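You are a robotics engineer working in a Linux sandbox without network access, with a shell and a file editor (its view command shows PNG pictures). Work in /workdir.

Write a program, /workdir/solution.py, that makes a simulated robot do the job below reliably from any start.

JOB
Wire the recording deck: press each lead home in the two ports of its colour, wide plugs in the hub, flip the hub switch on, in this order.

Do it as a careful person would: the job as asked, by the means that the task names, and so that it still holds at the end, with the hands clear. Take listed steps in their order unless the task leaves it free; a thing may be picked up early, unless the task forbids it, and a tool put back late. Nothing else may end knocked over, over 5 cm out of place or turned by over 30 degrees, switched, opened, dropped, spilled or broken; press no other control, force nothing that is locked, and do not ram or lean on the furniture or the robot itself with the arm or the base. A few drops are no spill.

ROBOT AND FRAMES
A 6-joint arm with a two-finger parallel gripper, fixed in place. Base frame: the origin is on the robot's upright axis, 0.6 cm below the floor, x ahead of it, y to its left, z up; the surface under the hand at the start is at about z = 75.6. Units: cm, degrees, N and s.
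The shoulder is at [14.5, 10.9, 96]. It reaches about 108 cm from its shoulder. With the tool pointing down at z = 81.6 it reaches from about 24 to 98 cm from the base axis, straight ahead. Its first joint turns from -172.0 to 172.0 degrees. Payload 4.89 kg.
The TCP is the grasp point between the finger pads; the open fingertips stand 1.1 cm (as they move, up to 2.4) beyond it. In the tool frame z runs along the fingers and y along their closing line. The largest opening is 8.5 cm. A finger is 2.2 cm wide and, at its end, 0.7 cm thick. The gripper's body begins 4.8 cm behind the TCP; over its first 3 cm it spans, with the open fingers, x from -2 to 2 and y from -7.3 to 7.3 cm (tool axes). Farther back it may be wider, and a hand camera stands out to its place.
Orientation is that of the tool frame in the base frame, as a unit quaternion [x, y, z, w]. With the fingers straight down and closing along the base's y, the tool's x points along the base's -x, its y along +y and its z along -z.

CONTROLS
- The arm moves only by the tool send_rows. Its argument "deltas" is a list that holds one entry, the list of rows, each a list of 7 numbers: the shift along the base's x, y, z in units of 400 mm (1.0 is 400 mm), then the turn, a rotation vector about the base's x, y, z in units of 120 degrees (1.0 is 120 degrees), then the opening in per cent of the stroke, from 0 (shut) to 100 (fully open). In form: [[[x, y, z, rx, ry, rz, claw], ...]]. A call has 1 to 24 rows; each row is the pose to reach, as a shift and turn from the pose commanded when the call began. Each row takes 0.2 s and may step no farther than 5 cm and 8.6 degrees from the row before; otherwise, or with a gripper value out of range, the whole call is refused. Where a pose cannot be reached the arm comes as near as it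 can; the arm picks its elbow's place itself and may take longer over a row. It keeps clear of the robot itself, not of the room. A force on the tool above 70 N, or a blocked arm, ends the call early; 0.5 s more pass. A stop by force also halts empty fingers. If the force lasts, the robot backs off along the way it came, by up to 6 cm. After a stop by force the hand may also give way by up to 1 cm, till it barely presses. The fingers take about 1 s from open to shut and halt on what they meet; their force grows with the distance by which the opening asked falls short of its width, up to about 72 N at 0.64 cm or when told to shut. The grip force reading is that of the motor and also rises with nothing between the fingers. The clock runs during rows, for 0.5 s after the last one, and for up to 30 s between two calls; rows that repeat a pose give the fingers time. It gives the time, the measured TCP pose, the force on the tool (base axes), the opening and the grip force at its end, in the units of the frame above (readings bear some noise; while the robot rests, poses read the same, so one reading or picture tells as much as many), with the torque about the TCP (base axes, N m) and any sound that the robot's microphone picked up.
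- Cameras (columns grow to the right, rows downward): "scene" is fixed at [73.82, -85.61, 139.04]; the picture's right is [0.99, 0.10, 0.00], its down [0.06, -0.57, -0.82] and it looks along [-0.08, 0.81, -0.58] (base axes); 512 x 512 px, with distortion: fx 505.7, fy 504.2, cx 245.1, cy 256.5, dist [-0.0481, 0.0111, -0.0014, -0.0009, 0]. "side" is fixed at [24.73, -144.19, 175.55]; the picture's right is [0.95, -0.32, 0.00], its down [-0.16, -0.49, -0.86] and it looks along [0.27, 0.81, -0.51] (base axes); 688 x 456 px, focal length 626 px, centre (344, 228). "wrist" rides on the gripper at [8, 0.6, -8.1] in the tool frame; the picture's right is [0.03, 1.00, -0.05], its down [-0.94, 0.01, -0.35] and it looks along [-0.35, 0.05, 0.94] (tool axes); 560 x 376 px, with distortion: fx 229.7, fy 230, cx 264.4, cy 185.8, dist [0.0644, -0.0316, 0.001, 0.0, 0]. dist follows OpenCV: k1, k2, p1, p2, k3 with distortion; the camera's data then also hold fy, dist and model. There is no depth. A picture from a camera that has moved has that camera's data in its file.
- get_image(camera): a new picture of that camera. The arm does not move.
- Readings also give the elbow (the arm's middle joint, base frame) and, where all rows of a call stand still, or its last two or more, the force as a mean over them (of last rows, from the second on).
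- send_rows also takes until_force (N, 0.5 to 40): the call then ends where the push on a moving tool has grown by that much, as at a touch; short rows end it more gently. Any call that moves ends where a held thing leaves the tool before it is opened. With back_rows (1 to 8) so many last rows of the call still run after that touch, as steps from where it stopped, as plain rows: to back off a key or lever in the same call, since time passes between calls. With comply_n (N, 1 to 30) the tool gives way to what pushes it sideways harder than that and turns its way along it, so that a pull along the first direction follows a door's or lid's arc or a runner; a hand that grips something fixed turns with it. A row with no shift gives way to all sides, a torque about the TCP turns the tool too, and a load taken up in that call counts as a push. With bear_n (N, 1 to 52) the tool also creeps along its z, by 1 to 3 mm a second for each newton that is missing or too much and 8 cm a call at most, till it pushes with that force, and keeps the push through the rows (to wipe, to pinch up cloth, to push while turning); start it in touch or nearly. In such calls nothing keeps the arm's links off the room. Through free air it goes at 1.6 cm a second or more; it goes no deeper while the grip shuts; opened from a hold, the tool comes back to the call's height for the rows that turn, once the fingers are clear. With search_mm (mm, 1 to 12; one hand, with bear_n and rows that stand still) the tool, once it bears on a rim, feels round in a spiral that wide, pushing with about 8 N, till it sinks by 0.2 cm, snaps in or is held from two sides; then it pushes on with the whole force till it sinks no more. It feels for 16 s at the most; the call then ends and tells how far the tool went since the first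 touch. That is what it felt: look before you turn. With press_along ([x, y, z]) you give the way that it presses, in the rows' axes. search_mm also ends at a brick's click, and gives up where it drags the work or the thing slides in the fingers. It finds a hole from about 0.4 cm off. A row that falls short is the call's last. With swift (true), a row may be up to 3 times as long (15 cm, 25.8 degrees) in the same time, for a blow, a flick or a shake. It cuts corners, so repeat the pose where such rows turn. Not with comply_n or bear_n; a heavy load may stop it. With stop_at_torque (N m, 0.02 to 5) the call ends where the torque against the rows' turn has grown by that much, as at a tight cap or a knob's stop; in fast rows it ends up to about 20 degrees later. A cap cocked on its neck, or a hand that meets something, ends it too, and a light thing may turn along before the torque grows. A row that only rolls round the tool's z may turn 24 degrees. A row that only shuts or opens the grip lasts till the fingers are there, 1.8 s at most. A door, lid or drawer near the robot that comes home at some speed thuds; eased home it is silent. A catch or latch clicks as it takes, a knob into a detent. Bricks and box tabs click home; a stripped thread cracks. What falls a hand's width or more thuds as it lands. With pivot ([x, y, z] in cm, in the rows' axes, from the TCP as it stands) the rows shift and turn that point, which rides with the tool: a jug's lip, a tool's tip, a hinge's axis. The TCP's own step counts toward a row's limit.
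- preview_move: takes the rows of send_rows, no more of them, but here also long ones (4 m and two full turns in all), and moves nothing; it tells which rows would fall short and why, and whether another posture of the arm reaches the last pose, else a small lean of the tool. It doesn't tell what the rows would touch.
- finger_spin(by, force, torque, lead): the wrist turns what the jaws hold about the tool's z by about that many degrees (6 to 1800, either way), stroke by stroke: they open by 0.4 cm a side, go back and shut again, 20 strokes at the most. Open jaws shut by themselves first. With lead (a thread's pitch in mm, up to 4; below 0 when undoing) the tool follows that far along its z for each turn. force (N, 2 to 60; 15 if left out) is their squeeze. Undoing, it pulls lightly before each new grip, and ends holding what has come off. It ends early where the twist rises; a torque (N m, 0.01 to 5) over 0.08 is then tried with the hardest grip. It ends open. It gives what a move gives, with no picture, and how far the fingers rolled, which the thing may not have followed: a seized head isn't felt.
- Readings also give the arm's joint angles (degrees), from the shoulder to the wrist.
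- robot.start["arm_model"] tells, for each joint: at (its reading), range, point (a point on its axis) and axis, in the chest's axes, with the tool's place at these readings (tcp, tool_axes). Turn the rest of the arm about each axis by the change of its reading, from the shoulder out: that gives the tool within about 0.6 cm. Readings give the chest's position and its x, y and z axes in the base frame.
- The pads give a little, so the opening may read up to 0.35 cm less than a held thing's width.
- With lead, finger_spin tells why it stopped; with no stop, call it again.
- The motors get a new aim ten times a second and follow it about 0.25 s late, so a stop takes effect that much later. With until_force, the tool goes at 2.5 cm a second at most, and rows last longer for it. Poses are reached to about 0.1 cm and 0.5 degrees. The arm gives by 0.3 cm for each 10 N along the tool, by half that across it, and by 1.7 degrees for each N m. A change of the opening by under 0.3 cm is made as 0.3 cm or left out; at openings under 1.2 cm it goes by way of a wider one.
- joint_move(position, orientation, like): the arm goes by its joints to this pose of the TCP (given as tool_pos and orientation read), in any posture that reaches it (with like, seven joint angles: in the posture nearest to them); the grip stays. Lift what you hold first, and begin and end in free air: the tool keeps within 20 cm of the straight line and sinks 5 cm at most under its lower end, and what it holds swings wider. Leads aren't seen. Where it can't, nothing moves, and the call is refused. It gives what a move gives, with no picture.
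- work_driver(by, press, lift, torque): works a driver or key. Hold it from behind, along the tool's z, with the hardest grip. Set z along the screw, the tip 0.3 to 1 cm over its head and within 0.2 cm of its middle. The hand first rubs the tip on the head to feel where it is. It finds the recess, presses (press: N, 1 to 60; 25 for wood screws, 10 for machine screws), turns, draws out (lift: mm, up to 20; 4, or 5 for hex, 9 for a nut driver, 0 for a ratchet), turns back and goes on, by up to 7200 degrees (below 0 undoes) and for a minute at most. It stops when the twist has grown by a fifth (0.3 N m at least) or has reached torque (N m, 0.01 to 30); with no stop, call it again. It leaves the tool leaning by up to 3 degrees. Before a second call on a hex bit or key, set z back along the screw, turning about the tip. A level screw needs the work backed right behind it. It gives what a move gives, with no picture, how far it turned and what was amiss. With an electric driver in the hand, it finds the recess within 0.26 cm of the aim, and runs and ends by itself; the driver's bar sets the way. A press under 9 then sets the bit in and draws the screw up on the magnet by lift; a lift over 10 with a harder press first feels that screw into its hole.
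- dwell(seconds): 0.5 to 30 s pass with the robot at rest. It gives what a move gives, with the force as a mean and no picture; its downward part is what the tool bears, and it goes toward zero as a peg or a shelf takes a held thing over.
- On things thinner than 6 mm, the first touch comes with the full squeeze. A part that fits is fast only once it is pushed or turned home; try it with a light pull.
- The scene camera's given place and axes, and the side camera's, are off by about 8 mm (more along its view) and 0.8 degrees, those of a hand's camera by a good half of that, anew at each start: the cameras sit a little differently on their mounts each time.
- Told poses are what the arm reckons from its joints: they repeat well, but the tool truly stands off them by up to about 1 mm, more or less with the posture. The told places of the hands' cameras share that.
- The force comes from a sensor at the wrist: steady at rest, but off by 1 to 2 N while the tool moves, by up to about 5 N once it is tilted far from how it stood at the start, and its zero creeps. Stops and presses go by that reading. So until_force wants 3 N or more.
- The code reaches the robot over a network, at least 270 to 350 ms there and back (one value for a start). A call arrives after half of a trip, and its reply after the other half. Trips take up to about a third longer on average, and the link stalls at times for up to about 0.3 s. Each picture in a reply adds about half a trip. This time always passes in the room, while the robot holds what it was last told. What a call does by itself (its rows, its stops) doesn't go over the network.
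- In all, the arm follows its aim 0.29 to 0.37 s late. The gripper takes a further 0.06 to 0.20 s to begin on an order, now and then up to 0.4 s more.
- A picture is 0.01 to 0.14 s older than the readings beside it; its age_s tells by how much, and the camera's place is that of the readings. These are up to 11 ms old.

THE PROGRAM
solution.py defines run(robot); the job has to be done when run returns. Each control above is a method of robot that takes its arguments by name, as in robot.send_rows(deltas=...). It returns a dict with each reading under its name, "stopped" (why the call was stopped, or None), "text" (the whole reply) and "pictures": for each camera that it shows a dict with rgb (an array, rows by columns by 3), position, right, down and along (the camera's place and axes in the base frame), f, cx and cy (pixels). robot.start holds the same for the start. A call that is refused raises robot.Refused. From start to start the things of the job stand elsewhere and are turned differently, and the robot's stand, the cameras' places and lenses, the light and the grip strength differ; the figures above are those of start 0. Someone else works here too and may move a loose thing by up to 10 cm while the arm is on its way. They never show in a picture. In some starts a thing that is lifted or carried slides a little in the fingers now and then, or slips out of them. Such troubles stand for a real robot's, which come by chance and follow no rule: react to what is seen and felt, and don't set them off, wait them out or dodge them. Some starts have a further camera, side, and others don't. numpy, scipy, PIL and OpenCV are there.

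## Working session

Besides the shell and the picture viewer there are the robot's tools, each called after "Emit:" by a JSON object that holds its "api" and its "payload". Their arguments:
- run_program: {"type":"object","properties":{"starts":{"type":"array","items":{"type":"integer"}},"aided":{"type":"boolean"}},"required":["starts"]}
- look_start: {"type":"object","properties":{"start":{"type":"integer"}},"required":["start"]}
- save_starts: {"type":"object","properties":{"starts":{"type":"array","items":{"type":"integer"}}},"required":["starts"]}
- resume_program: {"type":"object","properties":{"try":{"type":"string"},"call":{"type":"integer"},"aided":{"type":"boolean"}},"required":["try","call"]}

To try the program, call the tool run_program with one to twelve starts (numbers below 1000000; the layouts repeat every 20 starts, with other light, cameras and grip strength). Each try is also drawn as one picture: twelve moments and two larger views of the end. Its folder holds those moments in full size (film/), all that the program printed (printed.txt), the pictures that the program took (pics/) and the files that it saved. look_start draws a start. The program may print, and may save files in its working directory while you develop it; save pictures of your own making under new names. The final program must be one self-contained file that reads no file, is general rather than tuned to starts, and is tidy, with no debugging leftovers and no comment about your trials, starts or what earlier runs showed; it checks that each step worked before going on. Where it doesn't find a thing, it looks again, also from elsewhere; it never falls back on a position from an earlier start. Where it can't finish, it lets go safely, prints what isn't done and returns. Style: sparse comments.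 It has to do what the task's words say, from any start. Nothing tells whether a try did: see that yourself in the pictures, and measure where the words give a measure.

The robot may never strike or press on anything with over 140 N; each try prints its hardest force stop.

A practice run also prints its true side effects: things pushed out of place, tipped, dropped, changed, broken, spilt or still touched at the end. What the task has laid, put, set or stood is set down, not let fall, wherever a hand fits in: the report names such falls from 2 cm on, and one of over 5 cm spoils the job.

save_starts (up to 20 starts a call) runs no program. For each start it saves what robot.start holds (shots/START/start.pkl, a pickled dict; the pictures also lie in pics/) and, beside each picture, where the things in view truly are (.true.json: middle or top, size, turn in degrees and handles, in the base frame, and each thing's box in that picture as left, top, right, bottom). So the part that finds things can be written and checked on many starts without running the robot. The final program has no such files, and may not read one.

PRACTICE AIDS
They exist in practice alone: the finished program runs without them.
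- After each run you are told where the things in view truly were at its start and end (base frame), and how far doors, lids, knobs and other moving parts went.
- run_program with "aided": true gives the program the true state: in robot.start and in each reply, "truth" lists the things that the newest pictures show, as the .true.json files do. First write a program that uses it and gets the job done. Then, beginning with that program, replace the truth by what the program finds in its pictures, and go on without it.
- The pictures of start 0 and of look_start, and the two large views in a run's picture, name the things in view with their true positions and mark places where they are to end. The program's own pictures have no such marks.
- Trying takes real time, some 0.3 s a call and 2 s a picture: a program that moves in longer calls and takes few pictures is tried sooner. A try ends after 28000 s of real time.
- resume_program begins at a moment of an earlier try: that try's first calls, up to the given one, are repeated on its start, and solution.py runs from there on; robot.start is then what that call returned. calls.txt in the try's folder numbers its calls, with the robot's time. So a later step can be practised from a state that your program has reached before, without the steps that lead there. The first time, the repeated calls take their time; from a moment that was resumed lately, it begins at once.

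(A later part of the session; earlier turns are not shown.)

```bash
cd /workdir && cat src/g_job.py | sed -n 1,340p
```

```text
CARRY_Z = 4.4
CARRY_X = -8.0
CLEAR_Z = 6.0
TRAVEL_Z = 10.5
HANGING_Z = 32.0
TURNING_Y = 19.0
WALL_ROLL = 3.5
PLUG_SAG = 0.04
SLIDER_TOP = 7.0
ROUNDS = 60
MISREADINGS = (LookupError, ValueError, cv2.error)
# Stations for looking: the camera's place and the tool's lean.
OVERVIEW = [(-17, y, 22, -21) if k % 2 else (-14, y, 21, 0) for k, y in enumerate(np.linspace(-28, 24, 7))]
WIDE_SEARCH = [(-23, y, 24, -21) for y in (24, 8, -9, -26, -38)] + [(-10, y, 22, 0) for y in (-36, -19, -2, 15)]
LAYING_X = -4.5
# For laying a loop down: the share of the way back, and the height of the fingertips.
LAYING_PATH = [(0, HANGING_Z - SHUT_REACH), (0, 22), (0.14, 20.5), (0.37, 18), (0.65, 14), (0.88, 7), (0.96, 4)]
# The rows of a thrust, from where the port begins to resist. The arm lags, so it gets only a part of the way.
THRUSTS = [(-0.1, 1.6, 1.05, 1.05), (-0.1, 3.2, 1.6, 2, 2), (-0.1, 4.7, 1.8, 2.7, 2.7)]
SLID_MOST = 5.5
# Pushed off its middle, the deck turns by about this many degrees for each cm that it gives way.
DECK_TURN = 1.0
NEAREST_WRIST, HAND_LENGTH = 32.0, 26.6
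GLANCES = ((0, 0, 0), (0, -8, -6), (-6, 6, -3), (6, 0, 4))


def mask_fixtures(view, deck):
    """Leaves in the view's free area only what may show loose leads."""
    mask = np.zeros(view.clear.shape, np.uint8)
    solids = [lattice((0.05, 7), (y, y + 4), (0, 7)).reshape(-1, 3) for y in range(-32, 32, 4)]
    solids += [seat(port)(part) for port in deck.seated for part in plug_parts(port.kind, 0.15)[:2]]
    for corners in solids:
        if ((corners - view.pose.p) @ view.pose.R[:, 2]).min() > 1:
            paint(view, corners, mask)
    view.free = view.clear * (1 - mask)
    return view


def best_fit(plug, views, spread, changes):
    """The best of several fits that begin at these changes of the plug's pose."""
    fits = [fit_plug(plug._replace(pose=plug.pose * change), views, plug.pose, spread) for change in changes]
    fits = [fit._replace(score=fit.score * coverage(fit, views, body_points(fit.kind)) ** 0.5) for fit in fits]
    return max(fits, key=lambda fit: fit.score - 0.15 * np.linalg.norm(fit.pose.p - plug.pose.p))


class Hand:
    """The moves that the job is made of."""

    def __init__(self, arm, deck):
        self.arm, self.deck = arm, deck

    def route(self, goal, **options):
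        """Goes to the goal, by way of the deck's middle where the hand would sweep the wall."""
        here = self.arm.pose
        turn = heading(goal) - heading(here)
        if abs(turn) < 150 and all(self.deck.fits(pose, 2, WALL_Y + 0.5) for pose in between(here, goal, 2, 8)):
            return self.arm.move(goal, **options)
        first, last = (pose.shifted(y=min(TURNING_Y - pose.p[1], 0)) for pose in (here, goal))
        halfway = Pose((first.p + last.p) / 2, attitude(heading(here) + turn / 2))
        return self.arm.move(first, halfway, last, goal, **options)

    def rise(self):
        """Takes the empty hand up, opening on the way, and sheds cords that cling in or round the fingers."""
        arm, here = self.arm, self.arm.pose
        if not self.deck.fits(here, arm.gap, WALL_Y - 0.5):
            here = Pose(here.p, rot("x", WALL_ROLL) @ here.R)
        for gap in (None, 3, 6) if here.p[2] < TRAVEL_Z - 1 else ():
            if gap:
                arm.move(here.shifted(z=0.5), step=0.5, rest=4, gap=gap, until_force=6)
            clear = here.shifted(z=max(CLEAR_Z - here.p[2], 0))
            if not (arm.move(clear, step=1, rest=0, until_force=8)
                    or arm.move(here.shifted(z=TRAVEL_Z - here.p[2]), step=1, rest=0, until_force=8,
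                                gap=max(arm.gap, 4.5 * self.deck.fits(clear, 4.5, WALL_Y + 0.5)))):
                if np.linalg.norm(arm.force[:2]) > 2.5:
                    note('   hooked', arm.force) #DEV
                    arm.move(arm.pose.shifted(z=12), step=1, gap=1.3, until_force=12)
                break
            note('   rise stopped', self.arm.force, extra(self.arm.reply)) #DEV

    def look_from(self, stations):
        self.rise()
        if abs(stations[0][1] - self.arm.pose.p[1]) > abs(stations[-1][1] - self.arm.pose.p[1]):
            stations = stations[::-1]
        views = []
        for *place, lean in stations:
            self.route(Pose(place, attitude(0, lean)) * Pose(-self.arm.mount.p), step=4.9, rest=2, gap=STROKE)
            views.append(self.arm.look())
        return views

    def descend(self, tool, gap, leeway, landing=None, to_touch=False):
        """Brings the open fingers down round something; False if they land too high."""
        arm = self.arm
        if landing:
            if not self.descend(landing, 0, 0.3):
                return False
            stopped = arm.move(tool.shifted(z=landing.p[2] - tool.p[2]), step=0.3, until_force=6)
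            arm.move(gap=gap, rest=4)
        else:
            self.route(tool.shifted(z=5.5), gap=gap, rest=0 if arm.gap < gap + 3.5 else 3)
            stopped = arm.move(tool.shifted(z=1.2), step=0.5, rest=0, until_force=6)
        if not (stopped or arm.move(tool, step=0.25, until_force=5)) and to_touch:
            arm.move(tool.shifted(z=-0.35), step=0.1, until_force=3)
        note('   landed', arm.pose.p - tool.p, extra(arm.reply)) #DEV
        return arm.pose.p[2] - tool.p[2] < leeway

    def shut(self):
        """Shuts the fingers, and eases them on a cord, which creeps out of a hard grip; True if they hold something."""
        arm = self.arm
        arm.move(gap=0, rest=3)
        note('   shut', arm.reply['opening'], arm.reply['gripper_force'], extra(arm.reply)) #DEV
        if arm.reply["opening"] < (0.35 if arm.reply["gripper_force"] > 35 else 0.1):
            arm.move(gap=CORD_GAP, rest=10)
            note('   eased', arm.reply['opening'], arm.reply['gripper_force'], extra(arm.reply)) #DEV
        if not arm.holding:
            self.release()
        return arm.holding

    def carry(self, goal):
        """Takes what is held to the goal, low over the deck; False if it snags or slips out."""
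        here = self.arm.pose
        lifted = here.shifted(x=min(CARRY_X + 2 - here.p[0], 0), z=max(goal.p[2] - here.p[2], 0))
        stopped = (self.arm.move(lifted, step=0.5, rest=0, until_force=9)
                   or self.route(goal, step=2, rest=2, until_force=9))
        note('   carried', self.arm.force, self.arm.reply['opening'], extra(self.arm.reply)) #DEV
        return not stopped

    def release(self):
        self.arm.move(gap=max(self.arm.reply["opening"] + 0.7, 1.3), rest=3)

    def lower(self, height):
        """Sets what is held down on the deck right below and lets go."""
        here = self.arm.pose
        self.arm.move(here.shifted(z=height - here.p[2]), step=0.4, until_force=5)
        self.release()

    def let_go(self):
        if self.arm.holding:
            self.lower(SHUT_REACH + 0.2)
        self.rise()

    def lay_loop(self, lead, place, goal):
        """Lifts a lead by the bend held at this place and lays it at the goal, plugs first; True if it came up.

        A crossed lead is turned round; its bend is then let go tilted, so that the cord isn't wrung."""
        arm, gripped = self.arm, self.arm.pose
        top = gripped.shifted(*(lead.ends.mean(0) - place.p)[:2] / 2, HANGING_Z - gripped.p[2])
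        top.p[1] = min(top.p[1], max(gripped.p[1], TURNING_Y))
        if arm.move(top, step=2, rest=0, until_force=7) and np.linalg.norm(arm.force) > 3:
            note('   snagged', arm.pose.p, arm.force, extra(arm.reply)) #DEV
            arm.move(gripped.shifted(z=2), step=1)
            self.lower(gripped.p[2] + 0.2)
        note('   up', arm.reply['opening'], arm.force, 'flip', self.deck.crossed(lead, place), extra(arm.reply)) #DEV
        if not arm.holding:
            return False
        turned = self.deck.crossed(lead, place)
        hold = hand_at((0, 0), 0, heading(place.inv() * gripped) + 180 * turned, 0)
        while goal[1] > 0 and not self.deck.fits(Pose(goal) * hold, PINCH_GAP):
            goal = goal - (0, 0.5, 0)
        room = (np.linalg.norm(arm.frame(goal)[:2]) - NEAREST_WRIST) / HAND_LENGTH
        tilt = rot("y", -turned * np.degrees(np.arcsin(np.clip(room, 0, 0.85))))
        path = [Pose((LAYING_X + share * (goal[0] - LAYING_X), goal[1], z), tilt) * hold for share, z in LAYING_PATH]
        arm.move(top, step=1.5, rest=0)
        self.route(Pose(path[0].p - (4, 0, 0), hold.R), step=2.2, rest=0)
        arm.move(path[0], step=0.8, turn=5, rest=4)
        arm.move(*path[1:], step=1.3, rest=0)
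        note('   laid', arm.pose.p - path[-1].p, arm.reply['opening'], arm.reply['joint angles'][3], extra(arm.reply)) #DEV
        if turned:
            self.release()
            arm.move(arm.pose * Pose((0, 0, -4)), Pose(goal + (0, 0, TRAVEL_Z + 2), hold.R), step=1, rest=0)
        else:
            arm.move(Pose(goal + (0, 0, 1.2)) * hold, step=1.3, rest=0)
            self.lower(SHUT_REACH + 0.2)
        return True

    def approach(self, port, hold, search):
        """Brings the held plug before its port; returns the tool's pose for the plug at home, or None."""
        arm = self.arm
        if not self.deck.admits(port, hold, 0.4):
            return None
        for roll in (0, by_wall(port) * WALL_ROLL):
            home = seat(port) * Pose((0, 0, PLUG_SAG), rot("x", roll)) * hold.inv()
            before = home.shifted(x=-port.kind.tip - 0.4)
            above = before.shifted(x=-0.3, z=max(arm.pose.p[2] - before.p[2], 0))
            if not arm.move(above, before, step=0.5, until_force=5):
                break
            note('   blocked', arm.pose.p - before.p, arm.force, extra(arm.reply)) #DEV
            arm.move(above.shifted(x=-0.7, y=-by_wall(port)), step=0.5, rest=3)
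            arm.aim = arm.measured()
        else:
            return None
        if search:
            arm.move(rest=3, bear_n=9, search_mm=6, press_along=arm.frame.R[:, 0].tolist())
            arm.aim = arm.measured()
            note('   search', arm.pose.p - home.p, arm.force, arm.reply['opening'], extra(arm.reply, 100)) #DEV
            home = home.shifted(0, *(arm.pose.p - home.p)[1:])
        return home

    def push(self, port, home):
        """Feels the tip in until the port resists, then thrusts until the plug snaps home or is blocked.

        The deck slides away from a slow push; against a brief one its inertia holds it."""
        arm, latched, thrusts, tip = self.arm, self.arm.latched, list(THRUSTS), port.kind.tip
        depth, limit, given = max(arm.pose.p[0] - home.p[0] + 0.1, 0.15 - tip), 0.9, 0
        mouth = Pose((0, port.y, 0))
        while depth < limit and arm.latched <= latched:
            stopped = arm.move(home.shifted(x=depth), step=0.2, rest=2)
            reached, force = arm.pose.p[0] - home.p[0], -arm.force[0]
            note(f'      {depth:.2f}', arm.pose.p - home.p, arm.force, arm.reply['opening'], extra(arm.reply)) #DEV
            on_rim = force > 8 and reached < max(0.22 - tip, -0.85)
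            if stopped or on_rim or not (thrusts and arm.holding) or arm.latched > latched:
                break
            if force > (4 if reached > -0.58 else 14):
                onset = max(reached - min(force / 30, 0.3), -0.72)
                gave = max(onset + 0.6 - given, 0)
                turn = rot("z", -DECK_TURN * gave * np.clip(port.y / 8, -1, 1))
                home, given = mouth * Pose(R=turn) * mouth.inv() * home, given + gave
                start, *rows = onset + np.array(thrusts.pop(0))
                arm.move(home.shifted(x=start), step=0.7, rest=2)
                note('      back', arm.pose.p - home.p, arm.force) if start < onset - 0.2 else 0 #DEV
                stopped = arm.send([home.shifted(x=x) for x in rows], swift=bool(rows[0] - start > 4.9))
                note(f'      jab {onset:.2f}', arm.pose.p - home.p, arm.force, extra(arm.reply)) #DEV
                if stopped:
                    break
                depth, limit = rows[-1], min(rows[-1] + 1.5, SLID_MOST - self.deck.slid(port.y))
            else:
                depth += 0.3

    def slide_deck(self):
        """Grips the hub and slides the deck to its working place."""
        arm, deck = self.arm, self.deck
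        y = np.clip(4 + 3 * (deck.slid(27) - deck.slid(-27)), -8.5, 8.5)
        astride = Pose((HUB_DEPTH / 2, y, 5.2), attitude(-90))
        note('  -> slide deck', round(y, 1), np.array([deck.slid(k) for k in (-27, 0, 27)]), deck.way_back.p) #DEV
        self.route(astride.shifted(z=8), gap=STROKE, rest=0)
        if not arm.move(astride.shifted(z=3), astride, step=0.5, until_force=6) and self.shut():
            gripped = aim = arm.pose
            for _ in range(3):
                aim = deck.way_back * gripped * arm.pose.inv() * aim
                stopped = arm.move(aim, step=0.3, turn=0.7, rest=2, until_force=40)
                note('   drawn', arm.pose.p - gripped.p, arm.force, arm.reply['opening'], extra(arm.reply)) #DEV
                if stopped or np.linalg.norm(arm.force) > 45:
                    break
            arm.move(arm.pose, step=0.5)
            moved = arm.pose * gripped.inv()
            deck.frame = arm.frame = arm.frame * Pose(moved.p * (1, 1, 0), rot("z", moved.yaw))
        arm.move(gap=STROKE, rest=3)
        arm.move(arm.pose.shifted(z=8), step=2, rest=0)

    def resists(self):
        """Pulls lightly at the held plug; if it is fast, the hand returns."""
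        arm, here = self.arm, self.arm.pose
        stopped = arm.move(here.shifted(x=-1.8), step=0.25, rest=2, until_force=7)
        note('   pulled', arm.pose.p - here.p, arm.force, extra(arm.reply)) #DEV
        fast = arm.holding and (stopped or arm.force[0] > 3.5)
        if fast:
            arm.move(here, step=0.25)
        return fast

    def leave(self, port, latched):
        """Lets go of the plug if it has snapped home since this count, or holds; True if so."""
        arm = self.arm
        arm.move(arm.pose)
        if arm.latched <= latched and not self.resists():
            return False
        self.release()
        self.deck.seated.add(port)
        if arm.latched > latched:
            self.deck.snapped.add(port)
        return True

    def press_again(self, port, depth):
        """Takes a new grip of a plug that stands this deep in its port; it ends at home or on the deck."""
        deck, latched, gap = self.deck, self.arm.latched, 2 * port.kind.half_width + 0.8
        home = seat(port) * Pose(R=rot("x", by_wall(port))) * hand_at((-0.45, 0), -0.45, 0, 8)
        if not self.descend(home.shifted(x=depth), gap, 0.3):
            return
        if not self.shut():
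            deck.seated.discard(port)
            return
        if depth < -0.35 or port not in deck.snapped or not self.resists():
            self.push(port, home)
        if not self.leave(port, latched):
            deck.seated.discard(port)
            self.carry(Pose((CARRY_X, min(port.y, 25), home.p[2]), home.R))
            self.lower(SHUT_REACH + 0.2)


class Job(Hand):
    """Looks the deck over, does one step, and so on, until every plug is seen in its port."""

    def __init__(self, arm, deck):
        super().__init__(arm, deck)
        self.setbacks, self.fumbles, self.shifts, self.levels = (Counter() for _ in range(4))
        self.tried, self.laid = [], set()
        self.views, self.tops, self.plugs, self.leads = [], {}, [], []

    def overview(self):
        """Looks the deck over, and keeps the frame on it if it has slid."""
        arm, deck = self.arm, self.deck
        places = lattice(0, [port.y for port in deck.ports], PORT_Z)
        for glance in (None, *GLANCES, None):
            views = self.look_from(OVERVIEW)
            shift, agreeing = deck_shift(views, places)
            if agreeing >= 4:
                deck.frame = arm.frame = arm.frame * shift
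                if agreeing >= 9 or abs(shift(places) - places).max() < 0.3:
                    return [read_colours(arm.place(view)) for view in views]
            elif glance:
                rough = sight_deck(arm, glance)
                deck.frame = arm.frame = rough.shifted(z=arm.frame.p[2] - rough.p[2])
        raise LookupError("the deck is out of sight")

    def plug_at(self, port, views):
        """The plug that the views show in this port, or None."""
        body = body_points(port.kind)
        views = sorted(views, key=lambda v: abs(v.pose.p[1] - port.y) - 30 * seen(v, seat(port)(body)).mean())[:3]
        plug = best_fit(Plug(port.colour, port.kind, seat(port), 0), views, (0.6, 0.08, 0.05, 2, 2, 2),
                        [Pose((x, 0, 0)) for x in (0, -0.5, -1)])
        shown = [coverage(plug, [view], body) for view in views]
        note(f'   seat {port.colour} {port.y:.1f}', plug.pose.p - seat(port).p, round(plug.score, 2), np.array(shown)) if abs(plug.pose.p[0] + 1.35) > 0.14 or plug.score < 0.35 or max(shown) < 0.8 or min(shown) < 0.45 else 0 #DEV
        if self.arm.latched >= len(self.deck.seated):
            return plug if np.mean(shown) > 0.2 else None
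        return plug if np.mean(shown) > 0.5 and plug.score > 0.3 else None

    def check_seats(self, views):
        """Forgets plugs that have left their ports, and sees to one that isn't fast; True if there is none."""
        arm, deck = self.arm, self.deck
        depths = {port: plug.pose.p[0] - seat(port).p[0] for port in deck.seated if (plug := self.plug_at(port, views))}
        deck.seated = set(depths)
        deck.snapped &= deck.seated
        arm.latched = np.clip(arm.latched, 0, len(depths))
        doubts = {port: (port not in deck.snapped) - depth - 0.2 * self.shifts[port] for port, depth in depths.items()}
        if arm.latched == len(depths) or max(doubts.values()) < (0.1 if deck.vacant else -0.1):
            return True
        port = max(doubts, key=doubts.get)
        self.shifts[port] += 1
        note(f'  -> again {port.colour} {port.y:.1f}', round(depths[port], 2)) #DEV
        self.press_again(port, depths[port])
```

```bash
cd /workdir && cat src/g_job.py | sed -n 340,670p
```

```text
        self.press_again(port, depths[port])
        return False

    def read_leads(self, views):
        """Finds the leads that aren't wired yet; True if all of them are in sight."""
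        self.views = [mask_fixtures(view, self.deck) for view in views]
        self.tops = top_maps(self.views)
        self.plugs = find_plugs(self.views, self.tops, self.deck.vacant)
        colours = sorted({port.colour for port in self.deck.vacant})
        self.leads = [lead for c in colours if (lead := find_lead(c, self.tops, self.plugs))]
        return len(self.leads) == len(colours)

    def grasp_for(self, plug, port, close=(), seen_as=None):
        others = [other for other in self.plugs if other is not plug]
        return plan_grasp(seen_as or plug, port, others, [*close, *self.views], self.deck, self.tried)

    def options(self, lead):
        """The lead's loose plugs, each with a cost, its port and its grasp, the best first."""
        ports = sorted((port for port in self.deck.vacant if port.colour == lead.colour), key=lambda p: p.y)
        options, crossing = [], 0.9 if self.deck.crossed(lead) else 4
        for plug in sorted(lead.plugs, key=lambda plug: plug.pose.p[1]):
            port = next(port for port in ports if port.kind == plug.kind)
            ports.remove(port)
            grasp = self.grasp_for(plug, port)
            cost = grasp.cost + 0.01 * abs(plug.pose.p[1] - port.y) + 0.5 * self.setbacks[port]
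            if not grasp.firm:
                cost += 0.5 * free_spots(plug.colour, plug.pose.p, self.leads, self.tops, self.deck)[1][0]
            for mate in (other for other in lead.plugs if other is not plug):
                before, after = plug.pose.p[1] - mate.pose.p[1], port.y - mate.pose.p[1]
                cost += grasp.firm * (3 * ramp(abs(after), 3.5, 1.5) + (before * after < 0) * crossing
                                      + 0.08 * max(abs(after) - 18, 0))
            note(f'   {plug.kind.name}', plug.pose.p, f'{plug.pose.yaw:.0f} score {plug.score:.2f} grasp {grasp.cost:.1f} cost {cost:.1f}') #DEV
            if grasp.cost < 6:
                options.append((cost, plug, port, grasp))
        return sorted(options, key=lambda option: option[0])

    def pick(self, plug, port, grasp):
        """Looks again from close by and grips the plug; returns it with the grasp used, or None."""
        arm = self.arm
        self.route(grasp.tool.shifted(z=TRAVEL_Z - grasp.tool.p[2]), gap=4.5, rest=0)
        arm.move(grasp.tool.shifted(z=5.5), step=2, rest=2)
        close = mask_fixtures(read_colours(arm.look()), self.deck)
        again = best_fit(plug, [close], (0.4, 0.4, 0.03, 1, 1, 12), [Pose()])
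        note('   close', (plug.pose.inv() * again.pose).p, round(again.pose.yaw - plug.pose.yaw), round(again.score, 2)) #DEV
        if again.score < 0.2:
            return None
        grasp = self.grasp_for(plug, port, [close], again)
        if not grasp.tool:
            return None
        show_grasp(self, again, grasp, close) #DEV
        leeway = 0.45 if grasp.on_body else 0.25
        if self.descend(grasp.tool, grasp.gap + 0.05, leeway, grasp.landing, not grasp.on_body) and self.shut():
            return again, grasp
        return None

    def lay_aside(self, plug, gripped):
        """Lays the plug down in a free place, pointing at the ports as far as the wrist allows."""
        hold = plug.pose.inv() * gripped
        level = plug.pose.p[2] - on_ground(plug.pose.p)[2]
        spots = free_spots(plug.colour, plug.pose.p, self.leads, self.tops, self.deck)[0]
        for spot, share in product(spots if self.arm.holding else (), (1, 0.7, 0.4, 0)):
            turn = -share * plug.pose.yaw
            tool = Pose((*spot[:2], level), rot("z", turn) @ plug.pose.R) * hold
            if abs(heading(gripped) + turn) < 175 and self.deck.fits(tool, 2.4):
                note('   aside', spot[:2], share) #DEV
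                self.carry(tool.shifted(z=CARRY_Z - 1))
                break
        self.lower(gripped.p[2] + 0.05)

    def held(self, plug, hold):
        """The plug's pose in the tool frame, corrected if a new picture shows that it has slid; None if it is gone."""
        view = read_colours(self.arm.look())
        plug = plug._replace(pose=self.arm.pose * hold)
        kept = best_fit(plug, [view], (0.08, 0.05, 0.03, 1, 1.5, 2), [Pose()])
        slid = best_fit(plug, [view], (0.3, 0.05, 0.05, 1, 1.5 if plug.colour == "white" else 3, 2),
                        [Pose((x, 0, 0)) for x in (0, -0.6, 0.6)])
        fit = slid if slid.score > max(kept.score + 0.05, 0.4) else kept
        show_held(self, kept, hold, slid, view) #DEV
        return centred(fit.pose, self.arm.pose) if max(kept.score, slid.score) > 0.05 else None

    def wire(self, plug, port, grasp):
        """One go at a plug: it ends in its port or on the deck. True if that was the plan."""
        arm = self.arm
        picked = self.pick(plug, port, grasp)
        if not picked:
            return False
        (plug, grasp), gripped = picked, arm.pose
        width, leeway = 2 * plug.kind.half_width, min(0.06 + 0.015 * self.setbacks[port], 0.15)
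        least = 2 * plug.kind.half_height if plug.kind.name == "round" else width
        askew = not least - leeway < arm.reply["opening"] < width + leeway
        if grasp.landing:
            way = -(plug.kind.tip + 2.8) * direction(plug.pose.yaw)
            arm.move(gripped.shifted(*way, 0.2), step=0.4, rest=0, until_force=6)
        if askew or not grasp.firm:
            self.lay_aside(plug, gripped)
            return not grasp.firm
        hold = centred(plug.pose, gripped)
        waiting = Pose((CARRY_X, min(port.y, 25), CARRY_Z)) * hold.inv()
        arrived = self.carry(waiting) and arm.reply["opening"] > 0.8
        for search in (False, True) if arrived else ():
            hold, latched = self.held(plug, hold), arm.latched
            if not hold:
                break
            if home := self.approach(port, hold, search):
                if arm.latched <= latched:
                    self.push(port, home)
                deck_gave = arm.pose.p[0] > home.p[0] + 1
                if self.leave(port, latched):
                    return True
            arm.move(arm.pose.shifted(x=-1), waiting, step=1, rest=2)
            if not arm.holding or (home and deck_gave):
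                break
        self.lay_aside(plug, gripped)
        return False

    def pinch(self, lead, wish):
        """Grips the cord near where the wish costs least; returns that place, or None."""
        x, y, _ = lead.cord[wish(lead.cord).argmin()]
        close = read_colours(self.look_from([(min(x, -11), min(y, 24), 19, -18)])[0])
        cost, place, tool, gap = plan_pinch(lead, wish, close, self.deck, self.tried)
        note(f'   pinch {cost:.1f}', np.array([x, y]), *((place.p, round(place.yaw), round(heading(tool))) if tool else ())) #DEV
        if not tool:
            return None
        show_pinch(tool, close, gap) #DEV
        self.tried.append(tool)
        return place if self.descend(tool, gap, 0.5, to_touch=True) and self.shut() else None

    def relocate(self, lead, middle, leeway):
        """Moves a whole lead, by the bend of its loop, to about this y."""
        reach = distance_to(lead.ends, lead.cord)
        bend = reach[reach < LOOP_LENGTH + 3].max()
        goal = loop_place(lead.colour, middle, leeway, self.tops)
        note(f'  -> move {lead.colour}', goal[:2]) #DEV
        self.shifts[lead.colour] += 1
        self.fumbles[lead.colour] = 0
        self.laid.add(lead.colour)
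        place = self.pinch(lead, lambda points: 0.5 * abs(distance_to(lead.ends, points) - bend))
        if not place:
            return False
        splay = 1.5 * max(bend - distance_to(lead.ends, place.p) - 1.5, 0)
        goal[1] = np.clip(goal[1], BERTHS[0] + splay / 2, BERTHS[-1] - splay)
        return self.lay_loop(lead, place, goal)

    def tug(self, lead):
        """Draws an end that can't be made out or reached into the open, by its cord."""
        note(f'  -> tug {lead.colour}') #DEV
        self.laid.discard(lead.colour)
        place = self.pinch(lead, lambda points: 0.2 * abs(distance_to(lead.ends, points) - 6))
        if place:
            gripped = self.arm.pose
            end = lead.ends[distance_to(place.p[None], lead.ends).argmin()]
            for spot in free_spots(lead.colour, end, self.leads, self.tops, self.deck)[0]:
                tool = gripped.shifted(*(spot - end)[:2])
                if self.deck.fits(tool, PINCH_GAP):
                    self.carry(tool.shifted(z=CARRY_Z))
                    break
            self.lower(gripped.p[2] + 0.05)
        return bool(place)

    def advance(self, lead, piled):
        """Does the next step toward wiring this lead; True if it went as planned."""
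        options, span = self.options(lead), self.deck.span(lead.colour)
        if not self.deck.begun(lead.colour) and self.shifts[lead.colour] < 4 + self.setbacks[lead.colour] / 2:
            easy, hidden = sum(grasp.cost < 1 for *_, grasp in options) == 2, len(lead.plugs) < 2
            if hidden and lead.colour in self.laid:
                return self.tug(lead)
            averted = any(abs(plug.pose.yaw) > 135 for plug in lead.plugs)
            awkward = hidden or averted or self.deck.crossed(lead) or self.fumbles[lead.colour] > 1
            if remote(lead.lane, span) > 0.75 or awkward or (piled and not easy and self.deck.open(span)):
                near_end = span[abs(span - lead.lane.mean()).argmin()]
                return self.relocate(lead, span.mean() if self.deck.open(span) else near_end, 8)
        if not options:
            return self.tug(lead)
        _, plug, port, grasp = options[0]
        note(f'  -> {plug.kind.name} {plug.colour} to {port.y:.1f}') #DEV
        if self.wire(plug, port, grasp):
            return True
        self.setbacks[port] += 1
        self.fumbles[port.colour] += 1
        self.tried.append(grasp.tool)
        return False

    def step(self):
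        leads = self.leads
        levels = np.array([self.levels[lead.colour] for lead in leads])
        efforts = np.array([1 + 0.5 * self.shifts[lead.colour] + (lead.cord[:, 1].max() > 28) for lead in leads])
        lead, berth = plan_work(leads, levels, efforts, self.deck)
        if berth is None:
            done = self.advance(lead, any(touch(lead, other) > 0.5 for other in leads if other is not lead))
        else:
            done = self.relocate(lead, berth, 2.5)
        if done:
            self.levels[lead.colour] = max(self.levels.values(), default=0) + 1
        else:
            note('   FAILED') #DEV
            self.setbacks[lead.colour] += 1

    def work(self):
        """Looks the deck over and does one step; True once there is nothing left to wire."""
        views = self.overview()
        note(f'round {len(_D.get("frames", ()))} call {ncalls()} t {self.arm.reply["time"]:.0f} seated {len(self.deck.seated)} latched {self.arm.latched} slid {self.deck.slid(-27):.1f} {self.deck.slid(27):.1f} room {WALL_ROOM + self.deck.way_back((0, 27.5, 0))[1] - 27.5:.1f}') #DEV
        keep_state(self) #DEV
        if self.deck.astray(0.2 * self.shifts["deck"]):
            self.shifts["deck"] += 1
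            self.slide_deck()
            return False
        if not self.check_seats(views):
            return False
        in_sight = self.read_leads(views)
        show_round(self, views, self.plugs) #DEV
        if not self.deck.vacant:
            return True
        if not in_sight:
            self.read_leads(views + [read_colours(view) for view in self.look_from(WIDE_SEARCH)])
        if not self.leads:
            raise LookupError("no loose lead is in sight")
        self.step()
        return False

    def wire_all(self):
        mishaps = 0
        for _ in range(ROUNDS):
            if _ > DEV_ROUNDS: return False #DEV
            try:
                if self.work():
                    break
            except (*MISREADINGS, self.arm.robot.Refused):
                note(_tb.format_exc()) #DEV
                mishaps += 1
                if mishaps > 3:
                    raise
                self.let_go()
        return not self.deck.vacant

    def find_slider(self):
        """The middle of the red slider on top of the hub, or None."""
        cells = lattice(np.arange(1, 6.5, CELL), np.arange(-HUB_HALF, HUB_HALF, CELL), SLIDER_TOP - 0.2)
        views = []
        for stations in ([(-2, y, 23, -10) for y in (0, -12)], [(-6, y, 26, 0) for y in (-6, 6)]):
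            views += [read_colours(view) for view in self.look_from(stations)]
            blobs, count = ndimage.label(hull(views, cells, lambda v: v.member["red"]) > 0.5)
            sizes = np.bincount(blobs.ravel())[1:]
            if count and sizes.max() > 50:
                note('  slider', cells[blobs == sizes.argmax() + 1].mean(0), sizes) #DEV
                return cells[blobs == sizes.argmax() + 1].mean(0)
        return None

    def switch_on(self):
        arm = self.arm
        first = slider = self.find_slider()
        for force in (12, 25, 40):
            if slider is None:
                break
            beside = Pose((slider[0], slider[1] + 2.2, SLIDER_TOP - 1.2 + SHUT_REACH), attitude())
            arm.move(beside.shifted(z=4), gap=0, rest=5)
            arm.move(beside, step=0.5, until_force=5)
            arm.move(beside.shifted(y=first[1] - slider[1] - 5.5), step=0.2, until_force=force)
            note('  pushed', arm.pose.p - beside.p, arm.force, extra(arm.reply)) #DEV
            arm.move(arm.pose.shifted(y=0.6))
            slider = self.find_slider()
            if slider is not None and first[1] - slider[1] > 2:
                return True
        return False


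def read_ports(arm):
    """Surveys the deck from close by; its ports, or None unless all twelve are made out."""
    places, views = survey(arm)
    if len(places) != PORT_COUNT:
        return None
    middle = Pose((0, places[3:9, 1].mean(), 0))
    arm.frame = arm.frame * middle
    views = [read_colours(arm.place(view)) for view in views]
    arm.cast = colour_cast(views)
    places = middle.inv()(places)
    outer = abs(places[:, 1]) > HUB_HALF
    if outer.sum() != len(LEADS):
        return None
    ports = [Port(colour, LEADS[colour][end], y) for end, group in enumerate((places[~outer], places[outer]))
             for colour, y in zip(label_colours(views, group), group[:, 1])]
    return sorted(ports, key=lambda port: port.y) if len(ports) == PORT_COUNT else None


def sight_deck(arm, glance):
    """A rough frame for the deck, as seen from high above."""
    arm.move(arm.frame.inv() * arm.home * Pose(glance), rest=2, gap=STROKE)
    return find_deck([arm.picture("scene"), arm.picture("wrist")])


def locate(arm):
    """Sets the arm's frame on the deck and returns the deck, looking from elsewhere if need be."""
    for glance in GLANCES:
        arm.frame, arm.mount_fix = sight_deck(arm, glance), Pose()
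        if ports := read_ports(arm):
            return Deck(arm.frame, ports)
    return None


def run(robot):
    arm = Arm(robot)
    deck = locate(arm)
    if not deck:
        print("Not done: the ports could not be made out; no lead is wired and the hub is off.")
        return
    job, switched = Job(arm, deck), False
    register(job) #DEV
    try:
        switched = job.wire_all() and job.switch_on()
        if switched and arm.latched < PORT_COUNT:
            job.wire_all()
    except (*MISREADINGS, robot.Refused) as trouble:
        print("Stopped:", trouble)
        note(_tb.format_exc()) #DEV
    job.let_go()
    for port in deck.vacant:
        print(f"Not done: a {port.kind.name} {port.colour} plug is not in its port.")
    if arm.latched < len(deck.seated):
        print("Not done: a plug has not snapped home.")
    if deck.slid(0) > 5:
        print("Not done: the deck has slid out of its place.")
    if not switched:
        print("Not done: the hub is not switched on.")
```

```bash
cd /workdir && cat src/a_geom.py src/b_deck.py src/c_arm.py src/dev.py
```

```text
"""Wire the recording deck: seat the twelve plugs in their ports, then slide the hub switch on.

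Lengths are in cm. The deck frame has its origin on the deck's top under the middle of the
row of ports, x into the ports, y along the row and z up.
"""
from collections import Counter, namedtuple
from functools import lru_cache
from itertools import permutations, product

import cv2
import numpy as np
from scipy import ndimage
from scipy.optimize import least_squares
from scipy.spatial import cKDTree
from scipy.spatial.transform import Rotation

DECK_Z = 76.4
DECK_SIZE = (33.0, 63.0)
DECK_THICK = 1.2
FACE_FROM_MIDDLE = 10.5
NEAR_EDGE = -26.2


def rot(axis, degrees):
    return Rotation.from_euler(axis, degrees, degrees=True).as_matrix()


def rotvec(vector):
    return cv2.Rodrigues(np.asarray(vector, float))[0]


def wrap(degrees):
    return (degrees + 180) % 360 - 180


class Pose:
    """A rigid frame: p is its origin and the columns of R are its axes."""

    def __init__(self, p=(0, 0, 0), R=np.eye(3)):
        self.p, self.R = np.array(p, float), np.array(R, float)

    def __call__(self, points):
        return np.asarray(points, float) @ self.R.T + self.p

    def __mul__(self, other):
        return Pose(self(other.p), self.R @ other.R)

    def inv(self):
        return Pose(-self.p @ self.R, self.R.T)

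    def shifted(self, x=0.0, y=0.0, z=0.0):
        return Pose(self.p + (x, y, z), self.R)

    @property
    def yaw(self):
        return np.degrees(np.arctan2(self.R[1, 0], self.R[0, 0]))


def between(start, goal, step, turn):
    """Poses on the way to the goal, at most so many cm and degrees apart."""
    spin = Rotation.from_matrix(goal.R @ start.R.T).as_rotvec()
    count = int(max(np.linalg.norm(goal.p - start.p) / step, np.degrees(np.linalg.norm(spin)) / turn)) + 1
    return [Pose(start.p + t * (goal.p - start.p), rotvec(t * spin) @ start.R)
            for t in np.arange(1, count + 1) / count]


def lattice(xs, ys, zs):
    return np.stack(np.meshgrid(xs, ys, zs, indexing="ij"), -1).squeeze()


def sample(image, uv, outside=0.0):
    flat = uv.reshape(-1, 2).astype(np.float32)
    count = len(flat)
    flat = np.resize(flat, (count // 1024 + 1, 1024, 2))
    values = cv2.remap(image, flat, None, cv2.INTER_LINEAR, borderValue=(outside,) * 4)
    values = values.reshape((-1,) + image.shape[2:])[:count]
    return values.reshape(uv.shape[:-1] + image.shape[2:])


class View:
    """A picture with its lens; pose is the camera's place in the frame worked in."""

    def __init__(self, picture):
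        self.rgb = np.asarray(picture["rgb"], np.float32)
        axes = np.array([picture["right"], picture["down"], picture["along"]], float).T
        self.told = Pose(picture["position"], Rotation.from_matrix(axes).as_matrix())
        self.pose = self.told
        self.focal = np.array([picture["f"], picture.get("fy", picture["f"])], float)
        self.centre = np.array([picture["cx"], picture["cy"]], float)
        self.dist = np.array(picture.get("dist", np.zeros(5)), float)
        self.clear = np.ones(self.rgb.shape[:2], np.float32)

    def project(self, points, pose=None):
        pose = pose or self.pose
        q = (np.asarray(points, float) - pose.p) @ pose.R
        depth = np.maximum(q[..., 2], 1e-3)
        x, y = q[..., 0] / depth, q[..., 1] / depth
        k1, k2, p1, p2, k3 = self.dist
        r2 = np.minimum(x * x + y * y, 2.6)
        gain = 1 + r2 * (k1 + r2 * (k2 + r2 * k3))
        x, y = np.clip(x, -9, 9), np.clip(y, -9, 9)
        u = x * gain + 2 * p1 * x * y + p2 * (r2 + 2 * x * x)
        v = y * gain + 2 * p2 * x * y + p1 * (r2 + 2 * y * y)
        return np.stack([u, v], -1) * self.focal + self.centre


def warmth(view):
    rgb = cv2.GaussianBlur(view.rgb, (0, 0), 0.8) + 8
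    return np.clip(np.log((rgb[..., 0] + rgb[..., 1]) / (2 * rgb[..., 2])), -0.1, 0.7)


def deck_outline(margin):
    """Points just off the plate's near side and its two ends, from the plate's middle."""
    hx, hy = DECK_SIZE[0] / 2, DECK_SIZE[1] / 2
    xs, ys = np.arange(1 - hx, hx - 7), np.arange(1 - hy, hy)
    return np.vstack([lattice(-hx - margin, ys, 0), lattice(xs, hy + margin, 0),
                      lattice(xs, -hy - margin, 0)])


def find_deck(views):
    """The grey plate on the wooden table, as a rough deck frame."""
    axis = np.arange(-130.0, 130.0)
    tops = [sample(warmth(v), v.project(lattice(axis, axis, DECK_Z)), np.nan)
            for v in views]
    best = (-1, None)
    for yaw in np.arange(-180, 180, 2.0):
        turned = lattice(np.arange(10.0, 130), np.arange(-110.0, 110), 0) @ rot("z", yaw).T
        score = 0
        for top in tops:
            image = sample(top, turned[..., 1::-1] - axis[0], np.nan)
            across = np.nan_to_num(np.clip(np.roll(image, 1, 0) - np.roll(image, -1, 0), -0.3, 0.3))
            along = np.nan_to_num(np.clip(np.roll(image, 1, 1) - np.roll(image, -1, 1), -0.3, 0.3))
            across = np.roll(cv2.blur(across, (int(DECK_SIZE[1]), 3)), int(DECK_SIZE[0] / 2), 0)
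            along = np.roll(cv2.blur(along, (3, int(DECK_SIZE[0]) - 6)), 3, 0)
            half = int(DECK_SIZE[1] / 2)
            score = score + 2 * across + np.roll(along, half, 1) - np.roll(along, -half, 1)
        peak = np.unravel_index(np.argmax(score), score.shape)
        if score[peak] > best[0]:
            best = (score[peak], np.array([*turned[peak][:2], yaw]))

    maps = [warmth(v) for v in views]

    def contrast(guess, margin):
        plate = Pose((*guess[:2], DECK_Z), rot("z", guess[2]))
        steps = [sample(m, v.project(plate(deck_outline(margin))), np.nan)
                 - sample(m, v.project(plate(deck_outline(-margin))), np.nan)
                 for v, m in zip(views, maps)]
        return np.nan_to_num(np.clip(steps, -0.3, 0.3)).mean()

    guess = best[1]
    for step in (1.0, 1.0, 0.5, 0.5, 0.25):
        trials = guess + step * lattice(*[(0, -1, 1)] * 3).reshape(-1, 3)
        guess = max(trials, key=lambda t: contrast(t, 1.5) + contrast(t, 0.6))
    plate = Pose((*guess[:2], DECK_Z), rot("z", guess[2]))
    return plate * Pose((FACE_FROM_MIDDLE, 0, 0))


TOOL_DOWN = np.diag([-1.0, 1.0, -1.0])
STROKE = 8.52
CORD_GAP = 0.18


def attitude(yaw=0.0, lean=0.0, roll=0.0):
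    """Tool axes; with a lean the fingers point toward the ports and the hand stays back."""
    return rot("z", yaw) @ rot("x", roll) @ rot("y", -lean) @ TOOL_DOWN


class Arm:
    """The robot's controls, with all poses in one working frame."""

    def __init__(self, robot):
        self.robot = robot
        self.frame = Pose()
        self.reply = robot.start
        self.aim = self.home = self.measured()
        self.gap = robot.start["opening"]
        self.told_mount = self.aim.inv() * View(robot.start["pictures"]["wrist"]).told
        self.mount_fix = Pose()
        self.cast = 0
        self.latched = 0

    def measured(self):
        return Pose(self.reply["tool_pos"], Rotation.from_quat(self.reply["orientation"]).as_matrix())

    @property
    def pose(self):
        return self.frame.inv() * self.measured()

    @property
    def force(self):
        return np.asarray(self.reply.get("mean force", self.reply["force"])) @ self.frame.R

    @property
    def mount(self):
        return self.told_mount * self.mount_fix

    @property
    def holding(self):
        return self.gap <= CORD_GAP and self.reply["opening"] > 0.02 and self.reply["gripper_force"] > 2

    def listen(self, reply):
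        """Counts the plugs that are fast: each snaps as it goes home and pops as it comes loose."""
        sounds = str(reply.get("heard"))
        self.latched += sounds.count("snap") - sounds.count("pop")
        return reply

    def send(self, poses, **options):
        """Runs through the poses, a row each; tells whether the call was stopped."""
        poses = [self.frame * pose for pose in poses]
        for first in range(0, len(poses), 24):
            part = poses[first:first + 24]
            rows = [[*(pose.p - self.aim.p) / 40,
                     *Rotation.from_matrix(pose.R @ self.aim.R.T).as_rotvec(degrees=True) / 120,
                     np.clip(100 * self.gap / STROKE, 0, 100)] for pose in part]
            self.reply = self.listen(self.robot.send_rows(deltas=[np.array(rows).tolist()], **options))
            self.aim = part[-1]
            if self.reply["stopped"]:
                self.aim = self.measured()
                return True
        return False

    def move(self, *goals, step=4.0, turn=8.0, rest=1, gap=None, **options):
        """Goes through the goals; a stop for a lost load is passed over while the fingers still hold it."""
        if gap is not None:
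            self.gap = gap
        here, poses = self.frame.inv() * self.aim, []
        for goal in goals:
            poses += between(here, goal, step, turn)
            here = goal
        stopped = self.send(poses + [here] * rest, **options)
        if stopped and poses and self.holding and "left the tool" in self.reply["stopped"]:
            done = np.argmin([np.linalg.norm(p.p - self.pose.p) + np.linalg.norm(p.R - self.pose.R) for p in poses])
            return self.move(*poses[done + 1:], step=1.01 * step, turn=1.01 * turn, rest=max(rest, 1), **options)
        return stopped

    def picture(self, camera):
        return View(self.listen(self.robot.get_image(camera=camera))["pictures"][camera])

    def look(self):
        self.aim = self.measured()
        view = self.picture("wrist")
        view.gap = self.reply["opening"]
        return self.place(view)

    def place(self, view):
        view.pose = self.frame.inv() * view.told * self.mount_fix
        view.cast = self.cast
        mask_fingers(view, view.pose * self.mount.inv(), view.gap)
        return view


import pickle as _pk, traceback as _tb
from PIL import Image as _Im
np.set_printoptions(precision=2, suppress=True, linewidth=200)
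DEV_ROUNDS = 50
_D = {'notes': None, 'job': None, 'robot': None, 'save': True}
def note(*a):
    if _D['notes'] is None: _D['notes'] = open('notes.txt', 'w')
    print(*a, file=_D['notes'], flush=True)
class Logger:
    def __init__(s, robot):
        s._r = robot; s.start = robot.start; s.Refused = robot.Refused; s.log = [('start', {}, robot.start)]; s.truth = []
    def __getattr__(s, name):
        def call(**kw):
            r = getattr(s._r, name)(**kw)
            q = dict(r)
            if r.get('pictures'):
                q['pictures'] = {c: {**p, 'rgb': cv2.imencode('.png', np.asarray(p['rgb'], np.uint8))[1]} for c, p in r['pictures'].items()}
                s.truth = r.get('truth', [])
            else: q.pop('truth', None)
            s.log.append((name, kw, q))
            return r
        return call
def ncalls(): return len(_D['robot'].log) - 1
def register(job):
    _D['job'] = job; a = job.arm
    note('frame', a.frame.p, round(a.frame.yaw, 1), a.mount.p, ' '.join(f'{p.colour[0]}{p.y:.2f}' for p in job.deck.ports))
def extra(r, n=60):
    return [l[:n] for l in r['text'].split('\n') if not l.startswith(('chest', 'elbow', 'joint', 'time', 'tool_pos', 'orient', 'force', 'mean f', 'wrist_t', 'opening', 'gripper_f'))] or ''
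def leverage(arm):
    e = arm.pose((-1.1, 0, 2.41)); F = np.array(arm.reply['force']) @ arm.frame.R
    return f"P {-(np.array(arm.reply['wrist_torque']) @ arm.frame.R * 100 + np.cross(arm.pose.p - e, F))[1] / 2.8:.0f}"
def tell(self, port, s):
    arm = self.arm; t = ''
    if not _D['robot'].truth: return
    for q in arm.listen(arm.robot.get_image(camera='wrist'))['truth']:
        P = arm.frame.inv()(q['centre'])
        if q['name'] == f'{port.kind.name} {port.colour} plug' and abs(P[1] - port.y) < 2.5 and P[0] > -3.5:
            t = f"plug {P - (0, port.y, 0)} yaw {(q['yaw'] - arm.frame.yaw) % 180 - 90:.0f} tilt {q['tilt'] - 90}"
    note('     @' + s, arm.pose((-1.1, 0, 2.41)) - (0, port.y, 0), t)
def _true(plug):
    F = _D['job'].arm.frame
    T = [(F.inv() * Pose(t['centre'], rot('z', t['yaw'] + 90)) * Pose((2.1 - t['size'][2] / 2, 0, 0)), t['tilt']) for t in _D['robot'].truth if t['name'] == f'{plug.kind.name} {plug.colour} plug']
    if not T: return ''
    P, tilt = min(T, key=lambda t: np.linalg.norm(t[0].p - plug.pose.p))
    return f'true {plug.pose.inv()(P.p)} {wrap(P.yaw - plug.pose.yaw):.0f} tilt {tilt}'
def _draw(v, plugs, s):
    im = cv2.resize(np.clip(v.balanced * 70, 0, 255).astype(np.uint8), None, fx=s, fy=s, interpolation=cv2.INTER_CUBIC)
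    for p in plugs:
        for q in (v.project(p.pose(silhouette(p, v)[0])) + .5) * s - .5: cv2.circle(im, tuple(np.round(q).astype(int).tolist()), 0, (255, 0, 255), -1)
    return im
def _crop(im, q, name):
    if _D['save']: _Im.fromarray(cv2.getRectSubPix(im, (300, 300), (float(q[0]), float(q[1])))).save(f'd{ncalls():04d}_{name}.jpg', quality=90)
def show_grasp(job, plug, g, v):
    t = flat(plug.pose).inv() * g.tool
    note('   grasp', f'cost {g.cost:.2f} firm {g.firm} body {g.on_body} gap {g.gap:.2f}' + (f' PART {(g.landing.p - g.tool.p).round(1)}' if g.landing else ''), t((0, 0, SHUT_REACH)), f'skew {heading(t):.0f} lean {np.degrees(np.arcsin(-g.tool.R[2, 0])):.0f} z {plug.pose.p[2]:.2f}', _true(plug))
    im = _draw(v, [plug], 2)
    for s in (1, -1):
        c = g.tool([(x, s * (g.gap / 2 + y), SHUT_REACH) for x, y in ((-1.1, 0), (1.1, 0), (1.1, .72), (-1.1, .72))])
        cv2.polylines(im, [np.round(v.project(c) * 2).astype(np.int32)], True, (0, 255, 255))
    _crop(im, v.project(plug.pose((-1, 0, 0))) * 2, 'grasp')
def show_pinch(tool, v, gap):
    im = _draw(v, [], 2)
    for s in (1, -1):
        c = tool([(x, s * (gap / 2 + y), SHUT_REACH) for x, y in ((-1.1, 0), (1.1, 0), (1.1, .72), (-1.1, .72))])
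        cv2.polylines(im, [np.round(v.project(c) * 2).astype(np.int32)], True, (0, 255, 255))
    _crop(im, v.project(tool((0, 0, SHUT_REACH))) * 2, 'grasp')
def keep_state(job):
    a, d = job.arm, job.deck
    _D.setdefault('frames', []).append((ncalls(), a.frame.p, a.frame.R, [k for k, p in enumerate(d.ports) if p in d.seated]))
    _D.setdefault('levels', {})[ncalls()] = dict(job.levels), {k: v for k, v in job.shifts.items() if isinstance(k, str)}
    if _D['save']: _pk.dump({'fix': (a.mount_fix.p, a.mount_fix.R), 'told': (a.told_mount.p, a.told_mount.R), 'ports': [(p.colour, p.y) for p in d.ports], 'frames': _D['frames'], 'levels': _D['levels']}, open('cal.pkl', 'wb'))
def show_held(job, plug, hold, fit, v):
    d = (job.arm.pose * hold).inv() * fit.pose
    note('   held', d.p, f'pitch {Rotation.from_matrix(d.R).as_rotvec(degrees=True)[1]:.1f} score {fit.score:.2f} kept {plug.score:.2f}', _true(fit))
    _crop(_draw(v, [fit], 3), v.project(fit.pose.p) * 3, 'held')
def show_round(job, views, plugs):
    cells = lattice(np.arange(-31, 3, .1), np.arange(-44, 36, .1), 0.5); tot = 0; wt = 1e-12
    for v in views:
        px = v.project(cells); s = cells - v.pose.p; w = (sample(v.clear, px) > .99) * (s[..., 2] ** 2 / (s ** 2).sum(-1)) ** 25
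        tot = tot + sample(v.balanced, px) * w[..., None]; wt = wt + w[..., None]
    im = np.clip(tot / wt * 70, 0, 255).astype(np.uint8)
    for p in plugs:
        c = p.pose([(x * 1.3, y * p.kind.half_width, 0) for x, y in ((-1, -1), (1, -1), (1.8, 0), (1, 1), (-1, 1))])
        cv2.polylines(im, [np.round((c[:, 1::-1] + (44, 31)) * 10).astype(np.int32)], True, (255, 0, 255))
    cv2.putText(im, f'call {ncalls()}', (5, 15), 0, .5, (255, 255, 255))
    if _D['save']: _Im.fromarray(im).save(f'd{ncalls():04d}_round.jpg', quality=90)
_run = run
def run(robot):
    _D['robot'] = robot = Logger(robot)
    try: _run(robot)
    except Exception: note(_tb.format_exc()); print('EXC')
    finally:
        if _D['save']: _pk.dump(robot.log, open('log.pkl', 'wb'))
```

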